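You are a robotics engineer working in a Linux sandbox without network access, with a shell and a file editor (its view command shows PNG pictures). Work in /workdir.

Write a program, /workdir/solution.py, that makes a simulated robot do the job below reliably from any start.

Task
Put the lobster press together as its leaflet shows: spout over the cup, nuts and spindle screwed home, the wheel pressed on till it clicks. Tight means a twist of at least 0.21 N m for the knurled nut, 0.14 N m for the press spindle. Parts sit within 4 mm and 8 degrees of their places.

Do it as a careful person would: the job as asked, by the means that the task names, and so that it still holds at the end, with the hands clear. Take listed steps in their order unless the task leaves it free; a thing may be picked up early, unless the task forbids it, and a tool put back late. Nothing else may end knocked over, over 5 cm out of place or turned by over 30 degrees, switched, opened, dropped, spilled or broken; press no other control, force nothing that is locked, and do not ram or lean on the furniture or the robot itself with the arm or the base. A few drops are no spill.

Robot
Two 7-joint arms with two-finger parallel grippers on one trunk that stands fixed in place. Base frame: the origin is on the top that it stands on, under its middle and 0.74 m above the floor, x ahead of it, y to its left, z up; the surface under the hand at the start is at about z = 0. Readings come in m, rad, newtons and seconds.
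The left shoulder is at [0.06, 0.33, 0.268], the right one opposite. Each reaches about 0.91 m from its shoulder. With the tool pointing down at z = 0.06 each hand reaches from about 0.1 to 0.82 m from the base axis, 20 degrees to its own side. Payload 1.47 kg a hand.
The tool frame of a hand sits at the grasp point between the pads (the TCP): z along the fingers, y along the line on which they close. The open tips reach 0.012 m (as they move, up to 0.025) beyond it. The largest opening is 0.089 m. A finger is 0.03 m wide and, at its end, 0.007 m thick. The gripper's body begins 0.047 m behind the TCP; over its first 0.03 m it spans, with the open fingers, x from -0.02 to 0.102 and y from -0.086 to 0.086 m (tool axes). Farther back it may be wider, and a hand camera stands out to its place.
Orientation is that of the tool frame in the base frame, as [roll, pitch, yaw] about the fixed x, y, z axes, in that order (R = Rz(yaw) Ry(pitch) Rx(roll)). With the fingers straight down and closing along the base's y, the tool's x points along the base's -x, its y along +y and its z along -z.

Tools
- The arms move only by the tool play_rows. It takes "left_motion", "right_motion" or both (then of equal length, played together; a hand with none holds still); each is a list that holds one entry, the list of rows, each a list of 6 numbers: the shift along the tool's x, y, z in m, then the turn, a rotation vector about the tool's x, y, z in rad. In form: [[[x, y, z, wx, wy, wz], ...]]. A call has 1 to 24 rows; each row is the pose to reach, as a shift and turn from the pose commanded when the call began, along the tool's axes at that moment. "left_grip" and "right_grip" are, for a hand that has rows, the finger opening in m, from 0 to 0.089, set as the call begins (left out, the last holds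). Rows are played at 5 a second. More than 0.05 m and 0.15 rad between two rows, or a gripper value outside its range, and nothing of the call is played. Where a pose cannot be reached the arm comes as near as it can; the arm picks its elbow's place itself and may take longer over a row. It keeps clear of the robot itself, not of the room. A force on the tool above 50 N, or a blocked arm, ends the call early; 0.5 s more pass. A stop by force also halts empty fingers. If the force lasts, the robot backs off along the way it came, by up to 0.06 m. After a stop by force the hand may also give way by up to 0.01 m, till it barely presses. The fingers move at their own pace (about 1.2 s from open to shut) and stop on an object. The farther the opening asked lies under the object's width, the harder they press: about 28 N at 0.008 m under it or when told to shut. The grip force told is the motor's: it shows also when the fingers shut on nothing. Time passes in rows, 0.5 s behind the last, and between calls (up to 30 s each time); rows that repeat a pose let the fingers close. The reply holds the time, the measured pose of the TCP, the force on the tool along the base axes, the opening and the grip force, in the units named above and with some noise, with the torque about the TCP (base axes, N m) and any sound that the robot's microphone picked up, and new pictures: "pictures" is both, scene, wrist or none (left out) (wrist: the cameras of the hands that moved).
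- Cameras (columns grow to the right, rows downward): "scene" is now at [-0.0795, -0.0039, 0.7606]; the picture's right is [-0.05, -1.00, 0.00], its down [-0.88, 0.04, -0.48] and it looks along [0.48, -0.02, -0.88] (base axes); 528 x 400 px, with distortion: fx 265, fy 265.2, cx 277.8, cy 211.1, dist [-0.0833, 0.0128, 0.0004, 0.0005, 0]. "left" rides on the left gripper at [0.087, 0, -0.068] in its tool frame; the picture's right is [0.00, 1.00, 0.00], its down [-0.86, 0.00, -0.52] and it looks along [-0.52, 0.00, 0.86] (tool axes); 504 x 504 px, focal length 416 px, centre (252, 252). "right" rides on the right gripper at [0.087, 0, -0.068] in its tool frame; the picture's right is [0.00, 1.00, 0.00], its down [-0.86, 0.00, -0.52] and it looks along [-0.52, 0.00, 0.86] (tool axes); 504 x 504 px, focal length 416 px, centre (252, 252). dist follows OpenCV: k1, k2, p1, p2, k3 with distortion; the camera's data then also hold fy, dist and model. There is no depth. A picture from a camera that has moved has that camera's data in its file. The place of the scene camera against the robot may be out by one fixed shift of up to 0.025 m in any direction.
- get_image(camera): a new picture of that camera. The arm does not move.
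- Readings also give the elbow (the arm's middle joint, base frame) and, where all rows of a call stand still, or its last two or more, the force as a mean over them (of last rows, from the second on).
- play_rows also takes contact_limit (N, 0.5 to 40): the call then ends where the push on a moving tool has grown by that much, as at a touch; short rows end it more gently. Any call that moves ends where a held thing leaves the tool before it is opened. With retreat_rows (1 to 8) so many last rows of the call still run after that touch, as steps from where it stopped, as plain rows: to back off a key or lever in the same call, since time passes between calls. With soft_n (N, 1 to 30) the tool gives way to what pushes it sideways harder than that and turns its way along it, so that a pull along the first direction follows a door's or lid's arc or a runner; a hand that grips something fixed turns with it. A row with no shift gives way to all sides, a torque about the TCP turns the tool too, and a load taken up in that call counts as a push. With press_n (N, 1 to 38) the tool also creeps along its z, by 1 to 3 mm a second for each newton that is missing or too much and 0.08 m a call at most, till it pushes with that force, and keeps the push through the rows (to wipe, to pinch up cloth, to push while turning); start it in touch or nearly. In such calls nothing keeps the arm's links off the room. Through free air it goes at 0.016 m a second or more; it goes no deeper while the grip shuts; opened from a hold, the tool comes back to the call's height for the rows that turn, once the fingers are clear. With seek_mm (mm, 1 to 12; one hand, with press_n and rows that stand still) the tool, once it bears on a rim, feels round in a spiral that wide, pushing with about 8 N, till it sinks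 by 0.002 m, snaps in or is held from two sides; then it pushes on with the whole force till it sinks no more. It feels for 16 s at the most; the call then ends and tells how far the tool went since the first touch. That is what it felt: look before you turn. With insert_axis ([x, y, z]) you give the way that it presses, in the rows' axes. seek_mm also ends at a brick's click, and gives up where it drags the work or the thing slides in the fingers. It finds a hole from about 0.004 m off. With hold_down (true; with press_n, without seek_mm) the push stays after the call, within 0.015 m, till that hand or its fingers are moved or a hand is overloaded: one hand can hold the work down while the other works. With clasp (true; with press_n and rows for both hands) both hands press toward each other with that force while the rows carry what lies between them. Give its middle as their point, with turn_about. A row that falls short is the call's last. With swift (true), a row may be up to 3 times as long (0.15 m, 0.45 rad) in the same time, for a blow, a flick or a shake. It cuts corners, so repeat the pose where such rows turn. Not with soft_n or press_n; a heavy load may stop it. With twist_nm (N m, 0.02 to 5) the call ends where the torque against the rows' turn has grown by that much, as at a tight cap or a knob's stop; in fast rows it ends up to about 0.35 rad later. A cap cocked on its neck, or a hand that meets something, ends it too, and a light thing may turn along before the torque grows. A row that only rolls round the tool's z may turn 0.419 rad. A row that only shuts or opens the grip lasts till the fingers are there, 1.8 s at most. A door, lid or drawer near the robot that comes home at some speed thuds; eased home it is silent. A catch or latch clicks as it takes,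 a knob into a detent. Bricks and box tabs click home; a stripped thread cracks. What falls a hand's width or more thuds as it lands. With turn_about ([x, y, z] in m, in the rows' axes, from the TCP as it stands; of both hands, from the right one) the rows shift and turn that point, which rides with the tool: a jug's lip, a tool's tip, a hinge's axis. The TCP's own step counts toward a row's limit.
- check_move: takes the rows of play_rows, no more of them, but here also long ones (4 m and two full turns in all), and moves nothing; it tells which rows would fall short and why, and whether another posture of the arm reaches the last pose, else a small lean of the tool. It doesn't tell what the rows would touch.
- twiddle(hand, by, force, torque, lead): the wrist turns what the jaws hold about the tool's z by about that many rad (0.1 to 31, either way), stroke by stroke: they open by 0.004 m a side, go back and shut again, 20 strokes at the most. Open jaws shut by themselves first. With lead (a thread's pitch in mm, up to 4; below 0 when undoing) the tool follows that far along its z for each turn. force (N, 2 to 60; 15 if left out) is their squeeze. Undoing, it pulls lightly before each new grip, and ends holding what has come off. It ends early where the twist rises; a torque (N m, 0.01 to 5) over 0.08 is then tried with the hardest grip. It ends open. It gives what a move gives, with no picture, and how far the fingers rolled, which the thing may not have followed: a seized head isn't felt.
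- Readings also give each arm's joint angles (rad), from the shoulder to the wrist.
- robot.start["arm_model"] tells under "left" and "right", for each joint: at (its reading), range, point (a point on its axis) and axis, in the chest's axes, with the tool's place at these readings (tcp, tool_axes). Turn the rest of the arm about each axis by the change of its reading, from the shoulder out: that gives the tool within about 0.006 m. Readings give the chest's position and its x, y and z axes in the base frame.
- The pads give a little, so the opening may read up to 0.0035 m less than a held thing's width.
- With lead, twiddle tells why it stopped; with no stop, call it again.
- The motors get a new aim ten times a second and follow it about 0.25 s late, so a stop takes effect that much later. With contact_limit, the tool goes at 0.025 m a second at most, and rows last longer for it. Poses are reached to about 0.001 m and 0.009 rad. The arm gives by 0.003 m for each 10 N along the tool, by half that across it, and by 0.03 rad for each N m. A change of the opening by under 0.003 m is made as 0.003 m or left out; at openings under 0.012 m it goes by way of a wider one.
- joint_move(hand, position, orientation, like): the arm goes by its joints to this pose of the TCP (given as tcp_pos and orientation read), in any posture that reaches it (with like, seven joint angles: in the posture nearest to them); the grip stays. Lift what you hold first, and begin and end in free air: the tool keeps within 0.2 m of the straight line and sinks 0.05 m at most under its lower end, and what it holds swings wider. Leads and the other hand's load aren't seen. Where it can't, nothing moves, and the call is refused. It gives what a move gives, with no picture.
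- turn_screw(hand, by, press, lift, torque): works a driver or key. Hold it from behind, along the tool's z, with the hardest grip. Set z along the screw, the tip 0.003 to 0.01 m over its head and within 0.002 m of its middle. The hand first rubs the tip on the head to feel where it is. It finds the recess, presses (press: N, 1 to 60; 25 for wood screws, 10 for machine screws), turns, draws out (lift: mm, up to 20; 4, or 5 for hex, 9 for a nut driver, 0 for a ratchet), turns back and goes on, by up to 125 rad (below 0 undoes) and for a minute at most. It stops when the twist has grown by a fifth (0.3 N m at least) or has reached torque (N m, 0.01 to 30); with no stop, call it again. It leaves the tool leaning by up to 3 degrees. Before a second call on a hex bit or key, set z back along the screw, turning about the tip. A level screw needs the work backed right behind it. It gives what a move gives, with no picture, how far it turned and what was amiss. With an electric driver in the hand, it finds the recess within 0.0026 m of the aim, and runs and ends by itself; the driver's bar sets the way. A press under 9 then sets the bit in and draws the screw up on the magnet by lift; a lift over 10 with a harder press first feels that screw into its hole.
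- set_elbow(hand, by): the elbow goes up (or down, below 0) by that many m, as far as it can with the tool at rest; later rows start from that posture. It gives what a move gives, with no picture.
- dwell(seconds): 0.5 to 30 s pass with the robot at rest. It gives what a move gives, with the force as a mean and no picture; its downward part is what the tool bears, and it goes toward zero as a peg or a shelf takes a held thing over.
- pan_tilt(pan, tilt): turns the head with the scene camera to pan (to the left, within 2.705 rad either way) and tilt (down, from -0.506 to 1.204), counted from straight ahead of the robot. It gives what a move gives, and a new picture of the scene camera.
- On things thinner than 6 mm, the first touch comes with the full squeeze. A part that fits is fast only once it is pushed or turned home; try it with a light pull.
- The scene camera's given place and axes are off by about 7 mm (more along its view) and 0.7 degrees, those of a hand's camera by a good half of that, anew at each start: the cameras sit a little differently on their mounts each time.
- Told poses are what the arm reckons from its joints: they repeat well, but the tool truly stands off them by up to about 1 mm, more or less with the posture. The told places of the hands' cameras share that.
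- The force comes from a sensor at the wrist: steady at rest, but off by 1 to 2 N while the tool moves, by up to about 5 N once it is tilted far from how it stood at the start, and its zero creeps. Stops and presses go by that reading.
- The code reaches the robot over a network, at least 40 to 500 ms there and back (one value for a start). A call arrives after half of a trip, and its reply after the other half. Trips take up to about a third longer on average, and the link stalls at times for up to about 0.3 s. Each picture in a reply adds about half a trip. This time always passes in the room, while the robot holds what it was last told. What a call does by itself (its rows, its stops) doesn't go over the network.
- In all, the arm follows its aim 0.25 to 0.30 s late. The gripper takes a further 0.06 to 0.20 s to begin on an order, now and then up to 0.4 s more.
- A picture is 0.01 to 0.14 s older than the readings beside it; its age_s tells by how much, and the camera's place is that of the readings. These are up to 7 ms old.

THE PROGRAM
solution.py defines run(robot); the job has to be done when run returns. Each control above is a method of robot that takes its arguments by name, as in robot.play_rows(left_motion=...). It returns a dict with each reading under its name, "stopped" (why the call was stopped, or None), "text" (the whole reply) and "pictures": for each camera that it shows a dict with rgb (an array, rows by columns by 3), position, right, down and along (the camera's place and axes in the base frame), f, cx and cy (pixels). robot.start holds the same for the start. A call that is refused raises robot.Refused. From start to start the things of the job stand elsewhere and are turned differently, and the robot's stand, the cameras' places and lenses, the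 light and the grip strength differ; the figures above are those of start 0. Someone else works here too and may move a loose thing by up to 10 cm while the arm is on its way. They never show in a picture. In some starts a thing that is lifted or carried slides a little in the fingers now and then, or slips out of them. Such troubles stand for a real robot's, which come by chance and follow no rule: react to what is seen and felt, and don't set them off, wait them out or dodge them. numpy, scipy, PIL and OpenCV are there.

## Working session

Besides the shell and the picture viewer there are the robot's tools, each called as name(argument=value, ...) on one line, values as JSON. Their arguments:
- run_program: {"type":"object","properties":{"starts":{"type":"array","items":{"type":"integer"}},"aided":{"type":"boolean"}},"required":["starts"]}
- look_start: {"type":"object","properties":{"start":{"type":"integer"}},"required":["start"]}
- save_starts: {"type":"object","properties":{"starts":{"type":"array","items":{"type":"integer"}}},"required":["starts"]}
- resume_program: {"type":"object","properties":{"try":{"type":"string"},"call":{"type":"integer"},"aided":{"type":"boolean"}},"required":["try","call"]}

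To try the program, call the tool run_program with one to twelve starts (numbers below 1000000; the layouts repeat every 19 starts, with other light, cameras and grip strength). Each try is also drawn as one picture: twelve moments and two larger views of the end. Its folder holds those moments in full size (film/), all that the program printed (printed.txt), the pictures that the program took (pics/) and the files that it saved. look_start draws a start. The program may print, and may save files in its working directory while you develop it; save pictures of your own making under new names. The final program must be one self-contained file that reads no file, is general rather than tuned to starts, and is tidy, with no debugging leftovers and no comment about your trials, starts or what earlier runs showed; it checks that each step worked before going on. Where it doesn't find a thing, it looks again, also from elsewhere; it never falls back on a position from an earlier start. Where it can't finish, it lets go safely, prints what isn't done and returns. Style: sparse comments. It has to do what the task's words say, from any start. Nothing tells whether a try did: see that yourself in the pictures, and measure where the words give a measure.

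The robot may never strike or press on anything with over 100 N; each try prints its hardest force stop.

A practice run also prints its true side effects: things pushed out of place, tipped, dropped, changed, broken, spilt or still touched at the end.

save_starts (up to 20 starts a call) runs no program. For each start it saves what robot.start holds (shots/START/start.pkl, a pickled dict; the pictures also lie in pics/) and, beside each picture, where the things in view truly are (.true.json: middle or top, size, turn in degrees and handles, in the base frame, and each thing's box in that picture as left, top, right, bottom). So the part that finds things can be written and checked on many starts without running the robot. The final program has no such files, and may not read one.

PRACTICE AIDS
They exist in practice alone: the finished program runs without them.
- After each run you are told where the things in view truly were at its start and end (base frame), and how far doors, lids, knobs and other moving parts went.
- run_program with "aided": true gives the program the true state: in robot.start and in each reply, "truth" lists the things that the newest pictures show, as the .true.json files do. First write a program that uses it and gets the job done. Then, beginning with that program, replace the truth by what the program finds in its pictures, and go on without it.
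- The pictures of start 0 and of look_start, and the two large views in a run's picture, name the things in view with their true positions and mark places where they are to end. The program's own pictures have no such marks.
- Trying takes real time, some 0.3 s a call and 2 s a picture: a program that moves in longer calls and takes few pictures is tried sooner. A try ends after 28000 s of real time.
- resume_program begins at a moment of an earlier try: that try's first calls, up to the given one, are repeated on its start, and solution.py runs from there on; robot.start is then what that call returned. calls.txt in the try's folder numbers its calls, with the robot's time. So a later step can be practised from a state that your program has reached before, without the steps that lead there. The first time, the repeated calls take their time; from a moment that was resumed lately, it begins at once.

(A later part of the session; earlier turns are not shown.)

```bash
cd /workdir && cat src/d_kin.py src/e_world.py src/f_hand.py
```

```text
# ---------------------------------------------------------------- arms

# Link, place at zero joint angles (from the foot of the right arm) and radius, in mm.
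LINK_BALLS = np.array([
    (0, 0, 0, 40, 50), (0, 0, 0, 105, 50), (0, 0, 0, 170, 50), (0, 0, 0, 268, 52), (0, 0, 45, 268, 50),
    (1, 0, 80, 268, 53), (1, 0, 80, 330, 53), (1, 0, 80, 385, 53), (1, 0, 0, 385, 52),
    (2, 0, 0, 450, 48), (2, 12, 10, 510, 48), (2, 45, 15, 561, 52), (2, 52, -30, 561, 45),
    (3, 52, -80, 561, 48), (3, 15, -60, 605, 46), (3, -25, -40, 640, 46), (3, -25, 0, 650, 50),
    (3, -25, 0, 710, 48), (4, -25, 0, 765, 48), (4, -25, -45, 830, 39), (4, -25, -60, 903, 43),
    (5, -25, 0, 903, 45), (5, -101, 0, 895, 50), (5, -101, 0, 950, 43)], float)
TRUNK_BALLS = slice(0, 9)
WRIST_BALLS = slice(21, 24)


class Arm:
    def __init__(self, model, chest):
        self.limits = np.array(model["range"])
        self.axes, self.points = unit(np.array(model["axis"])), np.array(model["point"]) + chest
        R, t = self.frames(-np.array([model["at"]]))
        R, t = R[0], t[0]
        self.axes = np.einsum("jab,jb->ja", R, self.axes)
        self.points = np.einsum("jab,jb->ja", R, self.points) + t
        self.zero = Pose(t[6], R[6]) @ Pose(model["tcp"] + chest, np.array(model["tool_axes"]).T)
        self.foot = self.points[0] * [1, 1, 0]
        self.side = np.sign(self.foot[1])
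        self.link = LINK_BALLS[:, 0].astype(int)
        self.centres = LINK_BALLS[:, 1:4] * [MM, -self.side * MM, MM] + self.foot
        self.radii = LINK_BALLS[:, 4] * MM

    def frames(self, q):
        """Each link's displacement from its place at zero angles, for a batch of postures."""
        turns = rot((q[:, :, None] * self.axes).reshape(-1, 3)).reshape(-1, 7, 3, 3)
        shifts = self.points - np.einsum("njab,jb->nja", turns, self.points)
        for j in range(1, 7):
            shifts[:, j] = shifts[:, j - 1] + np.einsum("nab,nb->na", turns[:, j - 1], shifts[:, j])
            turns[:, j] = turns[:, j - 1] @ turns[:, j]
        return turns, shifts

    def tools(self, q):
        R, t = self.frames(q)
        return R[:, 6] @ self.zero.p + t[:, 6], R[:, 6] @ self.zero.R

    def tool(self, q):
        p, R = self.tools(q[None])
        return Pose(p[0], R[0])

    def balls(self, q):
        R, t = self.frames(q)
        return np.einsum("nkab,kb->nka", R[:, self.link], self.centres) + t[:, self.link]

    def solve(self, pose, seeds, hold_elbow=False, rounds=12):
        """Damped least squares from each seed; returns the postures and which of them are valid."""
        q = np.array(seeds, float)
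        for i in range(rounds + 1):
            R, t = self.frames(q)
            p = R[:, 6] @ self.zero.p + t[:, 6]
            miss = np.c_[pose.p - p, 0.3 * rotvec(pose.R @ (R[:, 6] @ self.zero.R).transpose(0, 2, 1))]
            if i == rounds or norm(miss).max() < 2e-5:
                break
            axes = np.einsum("njab,jb->nja", R, self.axes)
            points = np.einsum("njab,jb->nja", R, self.points) + t
            J = np.concatenate([np.cross(axes, p[:, None] - points), 0.3 * axes], 2)
            if hold_elbow:
                J[:, 2] = 0
            H = J.transpose(0, 2, 1) @ J + np.eye(6) * (1e-5 + 0.02 * norm(miss) ** 2)[:, None, None]
            step = (J @ np.linalg.solve(H, miss[:, :, None]))[:, :, 0]
            q += step / np.maximum(1, np.abs(step).max(1) / 0.6)[:, None]
        if hold_elbow:
            q[:, 0::2] = wrap(q[:, 0::2])
        return q, (norm(miss) < 3e-4) & (self.slack(q) > 0.03)

    def slack(self, q):
        return np.minimum(q - self.limits[:, 0], self.limits[:, 1] - q).min(-1)

    def postures(self, pose):
        """Elbow-up postures that reach the pose, spread over the elbow's swing."""
        swings = np.arange(-1.6, 1.61, 0.2)
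        d = pose.p - 0.25 * pose.axis - self.foot
        bearing = -self.side * math.atan2(d[1], d[0])
        seeds = np.tile(vec(0, -0.4, 0, 2.1, 0, 1.4, 0), (len(swings), 1))
        if norm(d[:2]) > 0.5:
            seeds[:, [1, 3]] = 0.5, 1.4
        seeds[:, 2], seeds[:, 0] = swings, bearing - swings
        x = np.einsum("nab,a->nb", self.tools(seeds)[1], pose.R[:, 0])
        seeds[:, 6] = np.arctan2(x[:, 1], x[:, 0]) * (self.axes[6] @ self.zero.axis)
        q, good = self.solve(pose, seeds, hold_elbow=True, rounds=20)
        return q[good]

    def follow(self, q, poses):
        """From q on, the postures that straight moves through the poses lead to, as far as the arm gets."""
        path = [q]
        for pose in poses:
            found, good = self.solve(pose, path[-1:])
            if not good[0]:
                break
            path.append(found[0])


# ---------------------------------------------------------------- what is where

CAMERA = vec(0.087, 0, -0.068)
MAST = Thing(Shape("mast", [Lathe([(0, 0), (57, 0), (57, 100), (0, 100)]), Block((-100, -26, 75), (86, 26, 125)),
                            Tube([(0, 0, 110), (-100, 0, 560), (-100, 0, 760)], 40)], [], math.tau, 8), Pose())
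# The room as seen from the press, which is fixed to the bench: side wall, back wall, end of the bench.
SIDE_WALL, BACK_WALL, BENCH_END = -0.595, 0.36, 0.62
BENCH_FRONT = -0.08


class Balls:
    def __init__(self, centres, radii):
        self.centres, self.radii = centres, radii

    def __add__(self, other):
        return Balls(np.concatenate([self.centres, other.centres], -2), np.r_[self.radii, other.radii])

    def at(self, *poses):
        return Balls(np.array([pose(self.centres) for pose in poses]), self.radii)

    def on(self, p, R):
        return Balls(self.centres @ R.transpose(0, 2, 1) + p[:, None], self.radii)

    def distance(self, points):
        apart = cdist(points.reshape(-1, 3), self.centres.reshape(-1, 3)) - self.radii
        return apart.min(1).reshape(points.shape[:-1])

    def lowest(self):
        return (self.centres[..., 2] - self.radii).min(-1)

    def hides(self, points, eye):
        way, offsets = points - eye, self.centres.reshape(-1, 3) - eye
        s = np.clip(way @ offsets.T / (norm(way) ** 2)[:, None], 0, 1)
        return (norm(s[..., None] * way[:, None] - offsets) < self.radii).any(1)


def gripper_balls(gap, fingers=True):
    half, tip = gap / 2 / MM, tip_depth(gap) / MM
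    out, back = (np.interp(gap, [0, 0.032, 0.089], v) for v in ([54, 68, 88], [-40, -47, -68]))
    side = [(0, out - 10, back - 3, 14), (0, (out + 30) / 2, (back - 93) / 2, 14), (5, 11, -69, 23), (5, 32, -69, 23),
            (3, 22, -100, 35), (0, 17, -130, 40), (-44, 9, -96, 19), (-44, 9, -112, 19), (0, 12, -172, 44)]
    side += [(x, half + 12, tip - 48, 12) for x in (-5, 5)] + [(0, (half + out) / 2, (tip + back - 51) / 2, 13)]
    if fingers:
        side += [(x, half + 3.25, tip - z, 3.3) for x in (-12.7, -6.3, 0, 6.3, 12.7) for z in (3.3, 9, 16, 24, 33)]
        side += [(x, half + 7.5, tip - z, 6) for x in (-3, 3) for z in (17, 28, 39)]
    side = np.array(side)
    balls = np.vstack([side, side * [1, -1, 1, 1], [(94, 0, -83, 24), (68, 0, -101, 11), (52, 0, -112, 11)]]) * MM
    return Balls(balls[:, :3], balls[:, 3])


class World:
    def __init__(self):
        self.base = self.board = self.leaflet = None
        self.loose, self.placed = [], []
        self.doubt = 0.03

    def things(self, but=None):
        known = [MAST, self.base, self.board, self.leaflet, *self.placed, *self.loose]
        return [t for t in known if t is not None and t is not but]

    def missing(self, shape):
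        return KIT[shape] - sum(t.shape is shape for t in self.loose + self.placed)

    def walls(self, points):
        x, y, z = np.moveaxis(self.base.pose.local(points), -1, 0)
        beyond = np.maximum(np.maximum(BENCH_END - y, z - 0.3), 0.14 - points[..., 0])
        return np.minimum(np.minimum(y - SIDE_WALL, BACK_WALL - x), beyond)

    def floor(self, points):
        """The height of the top under each point; NaN off the bench."""
        height = np.zeros(len(points))
        for thing in (self.board, self.base):
            if thing is not None:
                plate = thing.shape.solids[0]
                height[plate.distance(thing.pose.local(points * [1, 1, 0] + 0.005 * UP)) < 0] = plate.high[2]
        y = self.base.pose.local(points)[:, 1]
        return np.where((self.walls(points) > 0.01) & (y < BENCH_END) & (points[:, 0] > BENCH_FRONT), height, np.nan)

    def clearance(self, balls, but=None):
        """How far each set of balls stays from everything except the table top, up to 4 cm."""
        points, radii = balls.centres, np.broadcast_to(balls.radii, balls.centres.shape[:-1])
        room = np.minimum(self.walls(points) - 0.012 - self.doubt - radii, 0.04)
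        for thing in self.things(but):
            near = norm(points - thing.middle) < thing.shape.size + radii + 0.04
            if near.any():
                spare = 0.006 if thing.shape is LEAFLET else 0.0
                room[near] = np.minimum(room[near], thing.distance(points[near]) - radii[near] - spare)
        return room.min(-1)


# ---------------------------------------------------------------- moving a hand

WIDE = 0.089
CRUISE = 0.125


class Setback(Exception):
    """A step didn't work out and may be tried afresh."""


class Refusal(Setback):
    """The robot wouldn't carry out a call."""


class Moved(Setback):
    """A part lies otherwise than was planned for."""


class Lost(Setback):
    """A part is no longer where it was."""

    def __init__(self, shape, near, reason):
        super().__init__(reason)
        self.shape, self.near = shape, near


def glide(a, b, step=0.036):
    """Rows from pose a to pose b, easing in and out."""
    shift, turn = a.gap_to(b)
    count = math.ceil(max(shift / step, turn / 0.135) + 1e-6)
    pace = np.r_[0.35, 0.7, np.ones(count - 2), 0.65, 0.3] if count > 1 else np.array([0.65, 0.35])
    return [a.toward(b, s) for s in np.cumsum(pace) / pace.sum()]


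def backed(tool, distance):
    """The tool drawn back: along its fingers for the first bit, then upward."""
    first = min(distance, 0.03)
    return tool.shifted(-first * tool.axis + (distance - first) * UP)


class Router:
    """Finds a way for one arm in joint space. Close to a tight start or goal it makes do with less room."""
    LEVERS = vec(0.55, 0.6, 0.45, 0.5, 0.25, 0.28, 0.12)

    def __init__(self, hand, gap, spare):
        self.hand, self.arm, self.world, self.spare = hand, hand.arm, hand.world, spare
        self.outline, self.other = hand.outline(gap), hand.other.body()

    def margins(self, postures):
        """What each posture has to spare: at the links, round the hand, under it, beside the open pot and in tilt."""
        p, R = self.arm.tools(postures)
        balls = self.outline.on(p, R)
        aside = norm((p - self.world.base.pose.p)[:, :2]) - (0.07 if self.hand.held and self.world.placed else 0.0)
        return np.c_[self.hand.elbow_room(postures, self.other) - 0.012 - self.spare, self.world.clearance(balls) - 0.022,
                     balls.lowest() - CRUISE, aside, -0.1 * (R[:, 2, 2] + 0.65)]

    def stem(self, q, cost):
        """(cost, rise, posture) for a few postures straight above q."""
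        pose = self.arm.tool(q)
        path = self.arm.follow(q, [pose.raised(0.02 * i) for i in range(1, 14)])
        margins = self.margins(path)
        clear = (margins[:, :2] >= np.minimum(margins[0, :2] - 0.002, (-0.008 - self.spare, -0.019))).all(1)
        count = np.argmin(np.r_[clear, False])
        costs = cost + 0.02 * np.arange(count) + 0.2 * (np.arange(count) > 0) - 25 * np.minimum(margins[:count], 0).sum(1)
        picks = {min(costs.argmin() + more, count - 1) for more in (0, 3, 7, 11)}
        return [(costs[i], 0.02 * i, path[i]) for i in sorted(picks)]

    def advance(self, a, b):
        """The farthest posture on the line from a to b that the arm gets to."""
        count = 3 + int(norm((b - a) * self.LEVERS) / 0.018)
        line = a + (0.5 - 0.5 * np.cos(np.linspace(0, math.pi, count)))[:, None] * (b - a)
        for first in range(1, count, 16):
            some = line[first:first + 16]
            away = self.arm.tools(some)[0][:, None] - self.places
            turned, level = norm((some[:, None] - self.ends) * self.LEVERS), norm(away[..., :2])
            rising = np.stack([0.04 * turned, 0.08 * turned, 0.25 * level, 0.5 * level, 0.04 * turned], -1)
            good = (self.margins(some) >= np.minimum((self.allowed + rising).min(1), 0)).all(1)
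            if not good.all():
                return line[first + good.argmin() - 1]
        return b

    def grow(self, tree, target):
        branch = tree[np.argmin(norm((np.array([b[-1] for b in tree]) - target) * self.LEVERS))]
        reached = self.advance(branch[-1], target)
        if reached is target or norm((reached - branch[-1]) * self.LEVERS) > 0.015:
            tree.append([*branch, reached])
            return tree[-1]
        return None

    def explore(self, starts, goals):
        """Grows trees of ways from both ends until they meet."""
        trees, random = ([[q] for q in starts], [[q] for q in goals]), np.random.default_rng(len(self.hand.link.sounds))
        for i in range(400):
            tree, opposite = trees[i % 2], trees[1 - i % 2]
            a, b = (t[random.integers(len(t))][-1] for t in (tree, opposite))
            target = a + random.uniform() ** 2 * (b - a) + random.normal(0, random.uniform(0.03, 0.25), 7) / self.LEVERS
            branch = self.grow(tree, np.clip(target, self.arm.limits[:, 0] + 0.08, self.arm.limits[:, 1] - 0.08))
            meeting = branch and self.grow(opposite, branch[-1])
            if meeting and meeting[-1] is branch[-1]:
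                return self.shorten((branch + meeting[-2::-1])[::-1 if i % 2 else 1])
        return None

    def shorten(self, way):
        for _ in range(3):
            dense = [q for a, b in zip(way, way[1:]) for q in (a, (2 * a + b) / 3, (a + 2 * b) / 3)] + way[-1:]
            way, i = dense[:1], 0
            while i < len(dense) - 1:
                i = next((k for k in range(len(dense) - 1, i + 1, -1) if self.advance(dense[i], dense[k]) is dense[k]), i + 1)
                way.append(dense[i])
            way.reverse()
        return way[::-1]

    def find(self, arrivals):
        """How far to rise first, and the postures that then lead to a place above one of the arrivals."""
        starts, goals = self.stem(self.hand.q, 0.0), [end for cost, q in arrivals for end in self.stem(q, 0.4 * cost)]
        self.ends = np.array([end[2] for end in starts + goals])
        self.places, self.allowed = self.arm.tools(self.ends)[0], self.margins(self.ends) - 0.002
        pairs = sorted(itertools.product(starts, goals), key=lambda p: p[0][0] + p[1][0] + norm((p[0][2] - p[1][2]) * self.LEVERS))
        for (_, rise, a), (_, _, b) in pairs[:24]:
            if self.advance(a, b) is b:
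                return rise, [b]
        way = self.explore([end[2] for end in starts], [end[2] for end in goals])
        if way is None:
            raise Setback("there is no clear way for the arm")
        return next(rise for _, rise, q in starts if q is way[0]), way[1:]


class Hand:
    def __init__(self, name, link, world):
        self.name, self.link, self.world = name, link, world
        self.arm = Arm(link.state["arm_model"][name], np.array(link.state["chest position"]))
        self.mount = self.pose.inv() @ told_pose(link.state["pictures"][name])
        self.held = self.other = self.site = self.lens = None
        self.parked, self.pinch = False, 0.0

    def reading(self, key):
        return np.array(self.link.state[f"{self.name}_{key}"], float)

    @property
    def pose(self):
        return Pose(self.reading("tcp_pos"), Rotation.from_euler("xyz", self.reading("orientation")).as_matrix())

    @property
    def q(self):
        return self.reading("joint angles")

    @property
    def gap(self):
        return float(self.reading("finger_gap"))

    def body(self, q=None):
        q = self.q if q is None else q
        links = Balls(self.arm.balls(q[None]), self.arm.radii)
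        return links + gripper_balls(WIDE, fingers=False).at(self.arm.tool(q))

    def trunk(self):
        return Balls(self.arm.balls(self.q[None])[:, TRUNK_BALLS], self.arm.radii[TRUNK_BALLS])

    def outline(self, gap=None, fingers=True):
        balls = gripper_balls(self.gap if gap is None else gap, fingers)
        if self.held is None:
            return balls
        dots = self.held.dots[::1 if fingers else 5]
        return balls + Balls(dots, np.zeros(len(dots)))

    def act(self, control, **arguments):
        """Moves the hand; gives the reason if the robot stopped early."""
        self.parked = False
        stopped = self.link.call(control, **arguments).get("stopped")
        if self.held is not None and (self.gap < self.pinch - 0.004 or "left the tool" in (stopped or "")):
            held, self.held = self.held, None
            raise Lost(held.shape, self.pose(held.middle), "slipped out of the fingers")
        return stopped

    def play(self, poses, grip=None, **options):
        if grip is not None:
            options[f"{self.name}_grip"] = float(min(grip, WIDE))
        for i in range(0, len(poses), 24):
            back = self.pose.inv()
            rows = [[float(x) for x in (*d.p, *rotvec(d.R))] for d in (back @ pose for pose in poses[i:i + 24])]
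            stopped = self.act("play_rows", **{f"{self.name}_motion": [rows]}, **options)
            if stopped:
                return stopped
        return None

    def move(self, goal, step=0.03, **options):
        stopped = self.play(glide(self.pose, goal, step), **options)
        return stopped or ("the arm fell short" if self.pose.gap_to(goal)[0] > 0.008 else None)

    def settle(self, goal):
        """Moves to the goal and takes out what is left of the error."""
        for _ in range(3):
            self.move(goal)
            shift, turn = self.pose.gap_to(goal)
            if shift < 0.0006 and turn < 0.006:
                break

    def sink(self, height, step, limit):
        """Goes straight down to a height, or until something pushes back."""
        start = self.pose
        count = max(2, math.ceil((start.p[2] - height) / step))
        return self.play([start.raised((height - start.p[2]) * (i + 1) / count) for i in range(count)], contact_limit=limit)

    def seek(self, force, width):
        return self.play([self.pose] * 4, press_n=force, seek_mm=width, insert_axis=(-UP @ self.pose.R).tolist())

    def lift(self):
        """Takes a load straight up, or back along the fingers where something overhangs."""
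        def room(pose):
            path = self.arm.follow(self.q, [pose])
            return min(self.world.clearance(self.outline().at(pose))[0], self.elbow_room(path)[-1], 0.004 * len(path) - 0.004)

        self.move(max(self.pose.raised(0.04), backed(self.pose, 0.04), key=room), step=0.012)

    def relax(self):
        """Gives way to the sideways force on the tool."""
        self.link.call("dwell", seconds=0.5)
        push = self.reading("contact_force") * [1, 1, 0]
        self.move(self.pose.shifted(np.clip(0.00015 * push, -0.002, 0.002) + 0.001 * UP))

    def grip(self, gap):
        self.play([self.pose], grip=gap)

    def look(self):
        picture = self.link.call("get_image", camera=self.name)["pictures"][self.name]
        view = View(picture, self.pose @ self.mount)
        view.mount_on(self.pose, self.mount, self.gap)
        view.robot = self.other.body() + self.trunk()
        return view

    def elbow_room(self, postures, other=None):
        """The least clearance in each posture: of the links from the room, and of links and hand from the robot."""
        centres, radii, world = self.arm.balls(postures), self.arm.radii, self.world
        links = Balls(centres[:, TRUNK_BALLS.stop:], radii[TRUNK_BALLS.stop:])
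        hand = self.outline(0.06, fingers=False).on(*self.arm.tools(postures))
        limb, end = links + hand, Balls(centres[:, WRIST_BALLS], radii[WRIST_BALLS]) + hand
        own = norm(end.centres[:, :, None] - centres[:, None, :13]) - radii[:13] - end.radii[:, None]
        return np.min([world.clearance(links), links.lowest() - 0.02, own.min((1, 2)) - 0.018,
                       (world.walls(centres[:, 4:9] + UP) - radii[4:9]).min(1) + 0.005 - 0.5 * world.doubt,
                       ((other or self.other.body()).distance(limb.centres) - limb.radii).min(1) - 0.025], 0)

    def postures_for(self, pose, other=None):
        """(cost, posture) for the postures that reach the pose, the roomy and relaxed ones first."""
        postures = self.arm.postures(pose)
        if not len(postures):
            return []
        room, slack = self.elbow_room(postures, other), self.arm.slack(postures)
        cost = 0.3 * np.abs(postures[:, 2]) + 40 * (0.04 - room) + 3 * np.maximum(0.45 - slack, 0)
        return [(cost[i], postures[i]) for i in np.argsort(cost) if room[i] > 0 and slack[i] > 0.05]

    def arrivals(self, way, other=None, limit=math.inf, spare=0.0):
        """(cost, posture) for a few postures at the way's first pose from which the hand can go on to its last."""
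        back, swings = [pose for a, b in zip(way[::-1], way[-2::-1]) for pose in glide(a, b, 0.05)], []
        for cost, q in self.postures_for(way[-1], other):
            if cost < limit and all(abs(q[2] - swing) > 0.3 for swing in swings):
                path = self.arm.follow(q, back)
                if len(path) > len(back) and min(self.elbow_room(path, other).min(), self.arm.slack(path).min() / 15) > spare:
                    swings.append(q[2])
                    yield cost, path[-1]

    def strain(self, way, other, limit):
        return next(self.arrivals(way, other, limit, 0.006), (math.inf,))[0]

    def swing_to(self, q):
        """A move by the joints, in pieces that stay near the straight line."""
        line = np.linspace(self.q, q, 9)
        p = self.arm.tools(line)[0]
        if norm(p - np.linspace(p[0], p[-1], 9)).max() > 0.14 or min(p[0, 2], p[-1, 2]) - p[:, 2].min() > 0.03:
            return self.swing_to(line[4]) or self.swing_to(q)
        pose = self.arm.tool(q)
        try:
            stopped = self.act("joint_move", hand=self.name, position=pose.p.tolist(), like=q.tolist(),
                               orientation=Rotation.from_matrix(pose.R).as_euler("xyz").tolist())
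        except Refusal as refusal:
            return str(refusal)
        astray = norm(np.diff(self.arm.balls(np.array([q, self.q])), axis=0)).max() > 0.05
        return stopped or ("the arm took another posture" if astray else None)

    def go(self, arrivals, gap):
        """Takes the arm to one of the arrivals or a little above it."""
        trouble = "it is out of reach"
        for spare in (0.0, 0.01, 0.02) if arrivals else ():
            rise, way = Router(self, gap, spare).find(arrivals)
            trouble = rise and self.move(self.pose.raised(rise), step=0.036)
            for q in way:
                if not trouble and np.abs(q - self.q).max() > 0.01:
                    trouble = self.swing_to(q)
            if not trouble:
                return
        raise Setback(trouble)

    def travel(self, goal, onward=(), grip=None):
        self.go(list(itertools.islice(self.arrivals([goal, *onward]), 3)), max(grip or 0.0, self.gap))
        if grip is not None and abs(grip - self.gap) > 0.0008:
            if abs(grip - self.gap) < 0.0035:
                self.grip(grip - 0.01)
            self.grip(grip)
        trouble = self.move(goal)
        if trouble:
            raise Setback(trouble)

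    def parking(self):
        """(cost, posture) for postures out of the other arm's way."""
        y, side, foot = self.world.base.pose.p[1], self.arm.side, self.arm.foot
        for (out, reach), yaw in itertools.product(((0.42, 0.42), (0.42, 0.34), (0.33, 0.38), (0.27, 0.32)), (1.6, -1.6)):
            aside = max(y + SIDE_WALL + 0.19, side * max(side * y + out, out))
            ahead = math.sqrt(max(reach ** 2 - (aside - foot[1]) ** 2, 0.2 ** 2))
            pose = Pose((foot[0] + ahead, aside, 0.41), tool_down(side * yaw))
            if self.world.clearance(self.outline().at(pose))[0] > 0.02:
                yield from self.postures_for(pose, self.other.trunk())[:1]

    def parked_body(self):
        return self.body() if self.parked else self.body(next(self.parking(), (0, None))[1])

    def park(self):
        if not self.parked:
            self.go(list(itertools.islice(self.parking(), 2)), self.gap)
            self.parked = True


class Link:
    """The robot's controls, with the newest of every reading."""

    def __init__(self, robot):
        self.robot, self.state, self.sounds = robot, dict(robot.start), []

    def call(self, control, **arguments):
        try:
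            reply = getattr(self.robot, control)(**arguments)
        except self.robot.Refused as refusal:
            raise Refusal(f"{control} was refused ({refusal})") from refusal
        self.state.update(reply)
        self.sounds.append(str(reply.get("heard", "")))
        return reply
```

```bash
cd /workdir && cat src/h_grasp.py dev/hooks.py dev/sim.py
```

```text
# ---------------------------------------------------------------- choosing a grasp

# Cost, point between the pads, width there and how far the tips reach past that point (mm).
HOLDS = {
    CUP: [(0, (0, 0, 20), 42, 10), (0.6, (0, 0, 26), 42, 5)],
    POT: [(0, (0, y, 50), 6, 14) for y in (-43.3, 43.3)],
    BASKET: [(0, (0, 0, 74), 82, 7)] + [(0.8, (0, y, 74), 6, 7) for y in (-38.3, 38.3)],
    RAM: [(0, (0, 0, 89), 27.8, 11)],
    FOOT: [(0, (0, 0, 10), 31.8, 6), (0.7, (0, 0, 14), 31.8, 3.5)],
    COLUMN: [(0, (0, 0, 88), 22.4, 10)],
    BRIDGE: [(abs(x) / 30, (x, 0, 10), 30, 6.5) for x in (0, -22, 22, -45, 45)],
    NUT: [(0, (0, 0, 10), 29, 6.5), (0.7, (0, 0, 13), 29, 3)],
    SPINDLE: [(0, (0, 0, 35.5), 27.6, 4.5)],
    WHEEL: [(0, (0, 0, 17), 23.8, 3.5)],
}
BOTTOM_HOLDS = {CUP: (0, (0, 0, 10), 41, 9), BASKET: (0, (0, 0, 9), 82, 7), RAM: (0, (0, 0, 3.5), 72.6, 5),
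                NUT: (0, (0, 0, 9), 29, 6.5), SPINDLE: (0, (0, 0, 35.5), 27.6, 4.5)}
SCREW_HOLDS = {NUT: (0, (0, 0, 10), 29, 4.5), SPINDLE: (0, (0, 0, 36.5), 27.6, 4.5)}
HOVER = 0.029
LEANS = (0, 0.35, -0.35, 0.6, -0.6, 0.8, -0.8, 1.0, -1.0)


class Grasp:
    """A tool pose in the part's frame; spinning it about the part's axis by any of `spins` is as good."""

    def __init__(self, cost, tool, width, spins):
        self.cost, self.tool, self.width, self.spins = cost, tool, width, spins

    def on(self, pose, spin):
        return pose @ Pose(R=yaw_rot(spin)) @ self.tool


def spins_of(shape):
    return np.arange(0, math.tau - 0.01, shape.period or math.tau / 36)


@cache
def grasps(shape):
    """The ways to hold a part. Those from the bottom serve to lay it on its side if it is upside down."""
    turns = {POT: np.arange(18) * math.tau / 18, WHEEL: np.arange(4) * math.tau / 24}.get(shape, [0.0])
    holds, found = [(hold, lean, 0.0) for hold in HOLDS[shape] for lean in LEANS], []
    if shape in BOTTOM_HOLDS:
        holds += [(BOTTOM_HOLDS[shape], lean, math.pi) for lean in LEANS[5:]]
    for ((cost, point, width, past), lean, flip), turn in itertools.product(holds, turns):
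        R = tool_down(0, lean + flip)
        for aside, price in ((9, 0.8), (0, 1.3), (-9, 2.2)) if lean else ((0, 0.0),):
            spot = vec(aside * MM * np.sign(lean), 0, tip_depth(width * MM) - past * MM)
            tool = Pose(R=yaw_rot(turn)) @ Pose(vec(*point) * MM - R @ spot, R)
            found.append(Grasp(cost + price + 1.2 * abs(lean), tool, width * MM, spins_of(shape)))
    return sorted(found, key=lambda g: g.cost)


class Plan:
    def __init__(self, cost, hand, part, goal, grasp, take, leave):
        self.cost, self.hand, self.part, self.goal, self.grasp = cost, hand, part, goal, grasp
        (self.spin, self.opening), (self.end_spin, self.release) = take, leave

    @property
    def tool(self):
        return self.grasp.on(self.part.pose, self.spin)


class Planner:
    def __init__(self, world, hands):
        self.world, self.hands, self.failed = world, hands, []

    def stances(self, shape, pose, grasp, but=None):
        """(cost, tool pose, spin, opening) for each way in which the gripper fits round the part there."""
        spins = [s for s in grasp.spins if grasp.on(pose, s).axis[2] < -0.35]
        if not spins:
            return []
        tools, itself, found = [grasp.on(pose, s) for s in spins], Thing(shape, pose), {}
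        for play, price in ((0.007, 0.0), (0.0032, 0.5)):
            opening = min(grasp.width + 2 * play + (0.004 if grasp.width < 0.01 else 0), WIDE)
            balls = gripper_balls(opening)
            sink = tip_depth(grasp.width) - tip_depth(opening)
            stages = [balls.at(*(backed(t, d) for t in tools)) for d in (-sink, 0.015, 0.03, 0.06, 0.1)]
            own = (itself.distance(stages[0].centres) - balls.radii).min(1)
            fitting = np.flatnonzero((own > 0.0008) & (stages[0].lowest() > 0.0012))
            if not len(fitting):
                continue
            rooms = np.min([self.world.clearance(Balls(s.centres[fitting], s.radii), but=but) for s in stages], 0)
            for i, room in zip(fitting, rooms):
                cost = price + 0.9 * max(0, 1 - room / 0.003) + 0.5 * max(0, 1 - room / 0.015)
                if room > 0.0008 and (i not in found or cost < found[i][0]):
                    found[i] = cost, tools[i], spins[i], opening
        return list(found.values())

    def finger_room(self, tool, opening, but=None):
        balls = gripper_balls(opening).at(tool, backed(tool, 0.015), backed(tool, 0.03))
        return min(self.world.clearance(balls, but).min(), balls.lowest().min())

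    def easiest(self, hand, stances, before, other, limit=math.inf, lead=None):
        """The cheapest stance that the arm can come to: along the fingers or, given a lead, from straight above."""
        def extra(tool):
            repeats = sum(h is hand and t.gap_to(tool)[0] < 0.025 and t.gap_to(tool)[1] < 0.6 for h, t in self.failed)
            return 0.06 * before.gap_to(tool)[1] + 2 * repeats

        best = limit, None
        for cost, tool, spin, opening in sorted(((c + extra(t), t, *rest) for c, t, *rest in stances), key=lambda s: s[0]):
            if cost >= best[0] - 0.15:
                break
            if 0.13 < norm((tool.p - 0.25 * tool.axis - hand.arm.foot)[:2]) < 0.8:
                way = [backed(tool, 0.11), backed(tool, 0.03)] if lead is None else [tool.raised(lead + HOVER)]
                strain = hand.strain([*way, tool], other, best[0] - cost)
                if cost + strain < best[0]:
                    best = cost + strain, (spin, opening)
        return best

    def options(self, shape, pose, but=None, tightness=math.inf):
        """The grasps, each with a hand, by which a part can be held in this pose."""
        bodies = {hand: hand.other.parked_body() for hand in self.hands}
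        for grasp in grasps(shape):
            stances = [s for s in self.stances(shape, pose, grasp, but) if s[0] < tightness]
            stances = stances[::2 if len(stances) > 8 else 1]
            yield from ((grasp, hand) for hand in bodies if self.easiest(hand, stances, hand.pose, bodies[hand], 3.5)[1])

    def plan(self, part, goal, lead, limit=9.0, among=None, but=None):
        """The best way to take the part and leave it at the goal, or None."""
        best, but = None, but or part
        bodies = {hand: hand.other.parked_body() for hand in self.hands}
        for grasp in grasps(part.shape):
            hands = [hand for hand in self.hands if grasp.cost < limit and (among is None or (grasp, hand) in among)]
            leaves = hands and self.stances(part.shape, goal, grasp, but)
            takes = leaves and self.stances(part.shape, part.pose, grasp, but)
            for hand in hands if takes else ():
                reach = norm((part.pose.p - hand.arm.foot)[:2])
                cost = grasp.cost + 0.15 * hand.parked + 2.5 * max(0.0, reach - 0.45)
                taking, take = self.easiest(hand, takes, hand.pose, bodies[hand], limit - cost - min(t[0] for t in leaves))
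                if take is not None:
                    tool = grasp.on(part.pose, take[0])
                    leaving, leave = self.easiest(hand, leaves, tool, bodies[hand], limit - cost - taking, lead)
                    if leave is not None:
                        limit = cost + taking + leaving
                        best = Plan(limit, hand, part, goal, grasp, take, leave)
        return best

    def free_spots(self, hand, shape, but=None):
        """Level places with room round them, those that both hands reach easily first."""
        spots = np.stack(np.meshgrid(np.arange(0.15, 0.6, 0.02), np.arange(-0.7, 0.7, 0.02), [0.03]), -1).reshape(-1, 3)
        others = [t for t in self.world.things(but) if t.shape is not BOARD]
        room = np.min([self.world.walls(spots) - 0.08, self.world.base.distance(spots) - 0.02,
                       *(t.distance(spots - 0.02 * UP) for t in others)], 0)
        reaches = [norm((spots - h.arm.foot)[:, :2]) for h in (hand, hand.other)]
        cost = np.abs(reaches[0] - 0.38) + 0.3 * np.maximum(reaches[1] - 0.55, 0) - 4 * np.minimum(room - shape.size, 0.07)
        floors = np.array([self.world.floor(spots + (shape.size + 0.012) * heading(a)) for a in np.arange(8) * math.pi / 4])
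        spots[:, 2] = np.nan_to_num(floors[0])
        if self.world.board is not None:
            pegs = np.min([s.distance(self.world.board.pose.local(spots + 0.01 * UP)) for s in BOARD.solids[1:]], 0)
            cost += 4 * np.maximum(0.03 + shape.size - pegs, 0)
            room = np.minimum(room, pegs)
        cost[~(room > shape.size + 0.012) | (np.ptp(floors, axis=0) != 0)] = math.inf
        found = []
        for i in np.argsort(cost)[:np.isfinite(cost).sum()]:
            if all(norm(spots[i] - p) > 0.09 for p in found):
                found.append(spots[i])
        return found[:4]

    def rests(self, hand, shape, but=None):
        """Poses on free spots in which a part stays, the most upright first."""
        spots = self.free_spots(hand, shape, but)
        for tip in (0, *shape.tips)[shape is SPINDLE:]:
            yaws = np.arange(4) * math.pi / 2 if tip or shape in (POT, BRIDGE) else [0.0]
            yield [shape.resting(tip, yaw).shifted(spot) for spot in spots for yaw in yaws]

    def staging(self, part, goal=None, lead=0.0):
        """A way to put the part down elsewhere, from where it can go on to the goal or is at least more upright."""
        shape = part.shape
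        here = list(self.options(shape, part.pose, part))
        there = goal and here and list(self.options(shape, goal, part))
        hands = list(dict.fromkeys(hand for _, hand in here))
        for rests in zip(*(self.rests(hand, shape, part) for hand in hands)):
            plans = filter(None, (self.plan(part, rest, 0.0, among=here) for rest in itertools.chain(*zip(*rests))))
            for plan in sorted(itertools.islice(plans, 5), key=lambda p: p.cost):
                staged = Thing(shape, plan.goal)
                if goal is None or staged.tilt < part.tilt - 0.4 or self.plan(staged, goal, lead, among=there, but=part):
                    return plan
        return None

    def imagining(self, loose, placed):
        """A planner for the bench as it would be with these parts."""
        world, hands = copy.copy(self.world), [copy.copy(hand) for hand in self.hands]
        world.loose, world.placed = loose, placed
        for hand in hands:
            hand.world = world
        return Planner(world, hands)

    def unblocking(self, part):
        """A way to take off a loose neighbour that keeps the fingers from the part."""
        others = sorted((t for t in self.world.loose if t is not part), key=lambda t: t.distance(part.dots).min())
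        near = [t for t in others[:4] if t.distance(part.dots).min() < 0.1]
        for some in [[t] for t in near] + [near]:
            cleared = self.imagining([t for t in others if t not in some], self.world.placed)
            plan = any(cleared.options(part.shape, part.pose)) and next(filter(None, map(self.staging, some)), None)
            if plan:
                return plan
        return None


# ---- dev hooks
import pickle, time
_T0=time.process_time()
def _r(x): return np.round(x,4 if np.abs(x).max(initial=0)<1 else 1).tolist() if isinstance(x,np.ndarray) else (round(float(x),3) if isinstance(x,(float,np.floating)) else x)
_LOG=open('log.txt','a',buffering=1)
def log(*a): _print(*[_r(x) for x in a],file=_LOG)
_print=print
def print(*a): _print(*a,'#',_c[0]); log('!!',*a,'#',_c[0])
_look=Hand.look; _n=[0]
def _look2(self,*a,**k):
    v=_look(self,*a,**k); st=self.link.state; _n[0]+=1; v.n=_n[0]
    pickle.dump(dict(st['pictures'][self.name],truth=st.get('truth'),hand=self.name,mount=(self.mount.p,self.mount.R),call=_c[0],
        held=self.held and (self.held.shape.name,self.held.pose.p,self.held.pose.R),
        state={k:v for k,v in st.items() if k not in('pictures','truth')}),open(f'v{_n[0]:03d}.pkl','wb'))
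    return v
Hand.look=_look2
_call=Link.call; _c=[0]
def _call2(self,control,**k):
    _c[0]+=1
    try: r=_call(self,control,**k)
    except Setback as e:
        log('  REFUSED',_c[0],control,str(e)[:150]); raise
    st=r.get('stopped')
    if (st and 'changed by as much' not in st and control!='twiddle') or r.get('heard'): log('  call',_c[0],control,'t',self.state['clock'],str(st)[:200],r.get('heard'))
    for l in extra(r.get('text','')):
        if 'out of reach' in l: log('  call',_c[0],l[:200])
    return r
Link.call=_call2
def note(hand,tag,end=None):
    s=hand.link.state; t=s.get('text','')
    log('   ',tag,'#',_c[0],'t',s['clock'],None if end is None else ((hand.pose.p-end.p)*1000).round(1),None if end is None else (rotvec(hand.pose.R@end.R.T)*1000).round(),'F',hand.reading('contact_force'),'gap',hand.gap*1000,[l[:16] if 'changed by as much' in l else l[:200] for l in extra(t)])
def extra(t): return [l for l in t.split('\n') if not l.startswith(('left_','right_','clock','chest','head pan','left joints','right joints'))]
def snap(job,**more):
    w=job.world; P=lambda p:(p.p,p.R); T=lambda t:t and (t.shape.name,P(t.pose))
    pickle.dump(dict(arm=job.link.state['arm_model'],base=T(w.base),board=T(w.board),leaflet=T(w.leaflet),loose=[T(t) for t in w.loose],placed=[T(t) for t in w.placed],
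      hands=[(P(h.mount),h.site and P(h.site),T(h.held),h.parked) for h in job.hands],more=more,
      seated={STEPS.index(s):w.placed.index(t) for s,t in job.seated.items()},done=[STEPS.index(s) for s in job.done]),open(f's{_c[0]:03d}.pkl','wb'))
def restore(robot,blob):
    import base64; d=pickle.loads(base64.b64decode(blob)); S={s.name:s for s in [*KIT,BASE,BOARD,LEAFLET]}; T=lambda t:t and Thing(S[t[0]],Pose(*t[1]))
    robot.start['arm_model']=d['arm']; robot.start['pictures']={h:robot.get_image(camera=h)['pictures'][h] for h in HANDS}
    job=Job(robot); w=job.world; w.base,w.board,w.leaflet=T(d['base']),T(d['board']),T(d['leaflet']); w.loose=[T(t) for t in d['loose']]; w.placed=[T(t) for t in d['placed']]
    for h,(m,s,held,p) in zip(job.hands,d['hands']):
        h.mount,h.site,h.held,h.parked=Pose(*m),s and Pose(*s),T(held),p
        h.lens=View(robot.start['pictures'][h.name],h.pose@h.mount); h.lens.mount_on(h.pose,h.mount,WIDE); h.pinch=h.gap
    job.seated={STEPS[i]:w.placed[k] for i,k in d.get('seated',{}).items()}; job.done=[STEPS[i] for i in d.get('done',[])]
    return job,d['more']
_search=Eyes.search
def _search2(self,*a,**k):
    n0,t0=_n[0],time.process_time(); before=list(self.world.loose); _search(self,*a,**k)
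    log('  search views',n0+1,_n[0],'cpu',time.process_time()-t0,'t',self.link.state['clock'],[(t.shape.name,_r(t.middle*1000),_r(t.tilt),_r(t.score)) for t in self.world.loose if t not in before],'missing',[s.name for s in KIT if self.world.missing(s)])
Eyes.search=_search2
_TN={'juice pot':'pot','strainer basket':'basket','press ram':'ram','sauce cup':'cup','column foot':'foot','fluted column':'column','press bridge':'bridge','knurled nut':'nut','press spindle':'spindle','hand wheel':'wheel'}
_check=Eyes.check_hold
def _check2(self,hand):
    before=hand.pose@hand.held.pose; _check(self,hand); T=[t for t in self.link.state.get('truth') or [] if _TN.get(t['name'])==hand.held.shape.name]
    if T:
        sh=hand.held.shape; now=hand.pose@hand.held.pose; mid=(sh.skin.min(0)+sh.skin.max(0))/2; t=min(T,key=lambda t:norm(vec(*t['centre'])-now(mid)))
        log('   TRUE-before',(vec(*t['centre'])-before(mid))@hand.pose.R*1000,'TRUE-est',(vec(*t['centre'])-now(mid))@hand.pose.R*1000,'tilt true',t.get('tilt'),'est',round(math.degrees(angle(now.axis,UP)),1))
Eyes.check_hold=_check2
_swing=Hand.swing_to
def _swing2(self,q):
    r=_swing(self,q)
    if r or np.abs(self.q-q).max()>0.05: log('  swing',_c[0],r,(self.q-q))
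    return r
Hand.swing_to=_swing2
_travel=Hand.travel
def _travel2(self,*a,**k):
    t0=time.process_time(); _travel(self,*a,**k); room=self.elbow_room(self.q[None])[0]
    if room<0.008 or time.process_time()-t0>4: log('  travel',_c[0],'room',room*1000,'cpu',time.process_time()-t0)
Hand.travel=_travel2
_look3=Hand.look
def _look4(self):
    before=self.pose; v=_look3(self); s,t=before.gap_to(self.pose)
    if s>0.0003 or t>0.002: log('  unsteady',v.n,s*1000,t*1000)
    return v
Hand.look=_look4
# kinematic dry run of planning and routing from the true layout
exec(open('/workdir/dev/data.py').read())
def first_snap(n):
    for d in sorted(glob.glob('/workdir/runs/0[2-9]*_start*'),reverse=True):
        f=sorted(glob.glob(d+'/s[0-9]*.pkl'))
        if int(d.split('start')[1])%19==n%19 and f and len(pk(f[0])['loose'])==13: return pk(f[0])
def setup(n,jitter=None):
    r=Fake(n); job=Job(r); w=job.world; st=job.link.state; H={h.name:h for h in job.hands}; stats=dict(jm=0,rows=0,rrt=0,len=0.0)
    job.link.call=lambda *a,**k: 1/0
    job.eyes.find_press(); w.doubt=0.0
    def setq(h,q):
        st[h.name+'_joint angles']=q; p=h.arm.tool(q); st[h.name+'_tcp_pos']=p.p; st[h.name+'_orientation']=Rotation.from_matrix(p.R).as_euler('xyz')
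    def call(control,**k):
        job.link.sounds.append('')
        if control=='joint_move':
            h=H[k['hand']]; stats['jm']+=1; stats['len']+=norm((h.q-k['like'])*Router.LEVERS); setq(h,np.array(k['like']))
        elif control=='play_rows':
            stats['rows']+=1
            for n,h in H.items():
                if n+'_motion' in k:
                    p=h.pose; path=h.arm.follow(h.q,[p@Pose(r[:3],rot(r[3:])) for r in k[n+'_motion'][0]]); setq(h,path[-1])
                    if n+'_grip' in k: st[n+'_finger_gap']=k[n+'_grip']
        return {}
    job.link.call=call
    d=first_snap(n)
    if d:
        S={s.name:s for s in [*KIT,BASE,BOARD,LEAFLET]}; T=lambda t:t and Thing(S[t[0]],Pose(*t[1]))
        w.base,w.board,w.leaflet,w.loose=T(d['base']),T(d['board']),T(d['leaflet']),[T(t) for t in d['loose']]
    for t in () if d else truth_of(n):
        if t['name']=='lobster press leaflet': pass
        elif t['name']=='parts board': w.board=from_truth(t)
        else:
            th=from_truth(t)
            if t['tilt']>50: th.pose=th.shape.resting(74,0.3).shifted(vec(*t['centre'][:2],0))
            w.loose.append(th)
    for h in job.hands: h.site=w.base.pose; setq(h,h.q)
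    return job,stats
_ex=Router.explore
def dry(n,jitter=0):
    job,stats=setup(n); w=job.world; out=[]; rng=np.random.default_rng(jitter)
    def ex(self,*a):
        t0=time.process_time(); r=_ex(self,*a); out.append(f'<rrt {time.process_time()-t0:.1f}s {r and len(r)}>'); return r
    Router.explore=ex
    if jitter:
        sp=Spotter(w)
        for t in rng.permutation(w.loose)[:6]:
            for _ in range(20):
                c=Thing(t.shape,t.pose.turned(yaw_rot(rng.uniform(-1,1))).shifted(rng.uniform(0.06,0.1)*heading(rng.uniform(0,7))))
                f=w.floor(c.dots)
                if np.ptp(f)==0 and sp.overlap(c,t)<0.009 and min(h.trunk().distance(c.dots).min() for h in job.hands)>0.02:
                    c.pose=sp.laid_flat(c)
                    if sp.overlap(Thing(c.shape,c.pose.raised(0.012)),t)<-0.003: t.pose=c.pose; break
    def carry(plan,lead):
        h,part=plan.hand,plan.part; h.other.park()
        h.travel(backed(plan.tool,0.11),[backed(plan.tool,0.03),plan.tool],grip=plan.opening)
        s=h.move(backed(plan.tool,0.04)) or h.move(plan.tool)
        if s: out.append('SHORT')
        h.grip(plan.grasp.width); h.held,h.pinch=Thing(part.shape,h.pose.inv()@part.pose),h.gap; w.loose.remove(part); h.lift()
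        end=plan.grasp.on(plan.goal,plan.end_spin); h.travel(end.raised(lead+HOVER),[end])
        if h.move(end): out.append('SHORT')
        job.let_go(h,plan.release)
    def shift(plan): out.append(f'[early {plan.part.shape.name} {plan.hand.name[0]}{plan.cost:.1f}]'); carry(plan,0.0); w.loose.append(Thing(plan.part.shape,plan.goal))
    job.shift=shift; t00=time.process_time()
    try:
        job.hands[1].park(); job.make_room()
        for step in STEPS:
            t0=time.process_time()
            for k in range(4 if any(t.shape is step.shape for t in w.loose) else 0):
                plan,direct=job.choose(step); lean=angle(plan.grasp.tool.axis,-UP)
                out.append(f"{plan.part.shape.name[:4]} {plan.hand.name[0]}{plan.cost:.1f}"+(f" l{lean:.1f}" if lean>0.01 else '')+('' if direct else ' STAGE'))
                carry(plan,step.lead if direct else 0.0)
                if direct: break
                w.loose.append(Thing(plan.part.shape,plan.goal))
            w.placed.append(Thing(step.shape,w.base.pose@step.place))
            if step.torque: h,tool=job.reach_over(w.placed[-1],Pose(UP*0.035,DOWN),0.043); h.move(tool); h.move(tool.raised(0.06))
            dt=time.process_time()-t0; out.append(f'{dt:.0f}s;' if dt>6 else ';')
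        job.withdraw()
    except Setback as e: out.append(f'FAIL {step.shape.name if "step" in dir() else ""} {e}')
    print(n,jitter,' '.join(out).replace(' ;',';'),stats['jm'],stats['rows'],round(stats['len'],1),f'cpu {time.process_time()-t00:.0f}',flush=True)
    return job
snap=lambda *a,**k:None
_log=log
def log(*a): pass
if __name__=='__main__' and len(sys.argv)>1:
    for a in sys.argv[1:]: dry(*map(int,a.split('.')))
```

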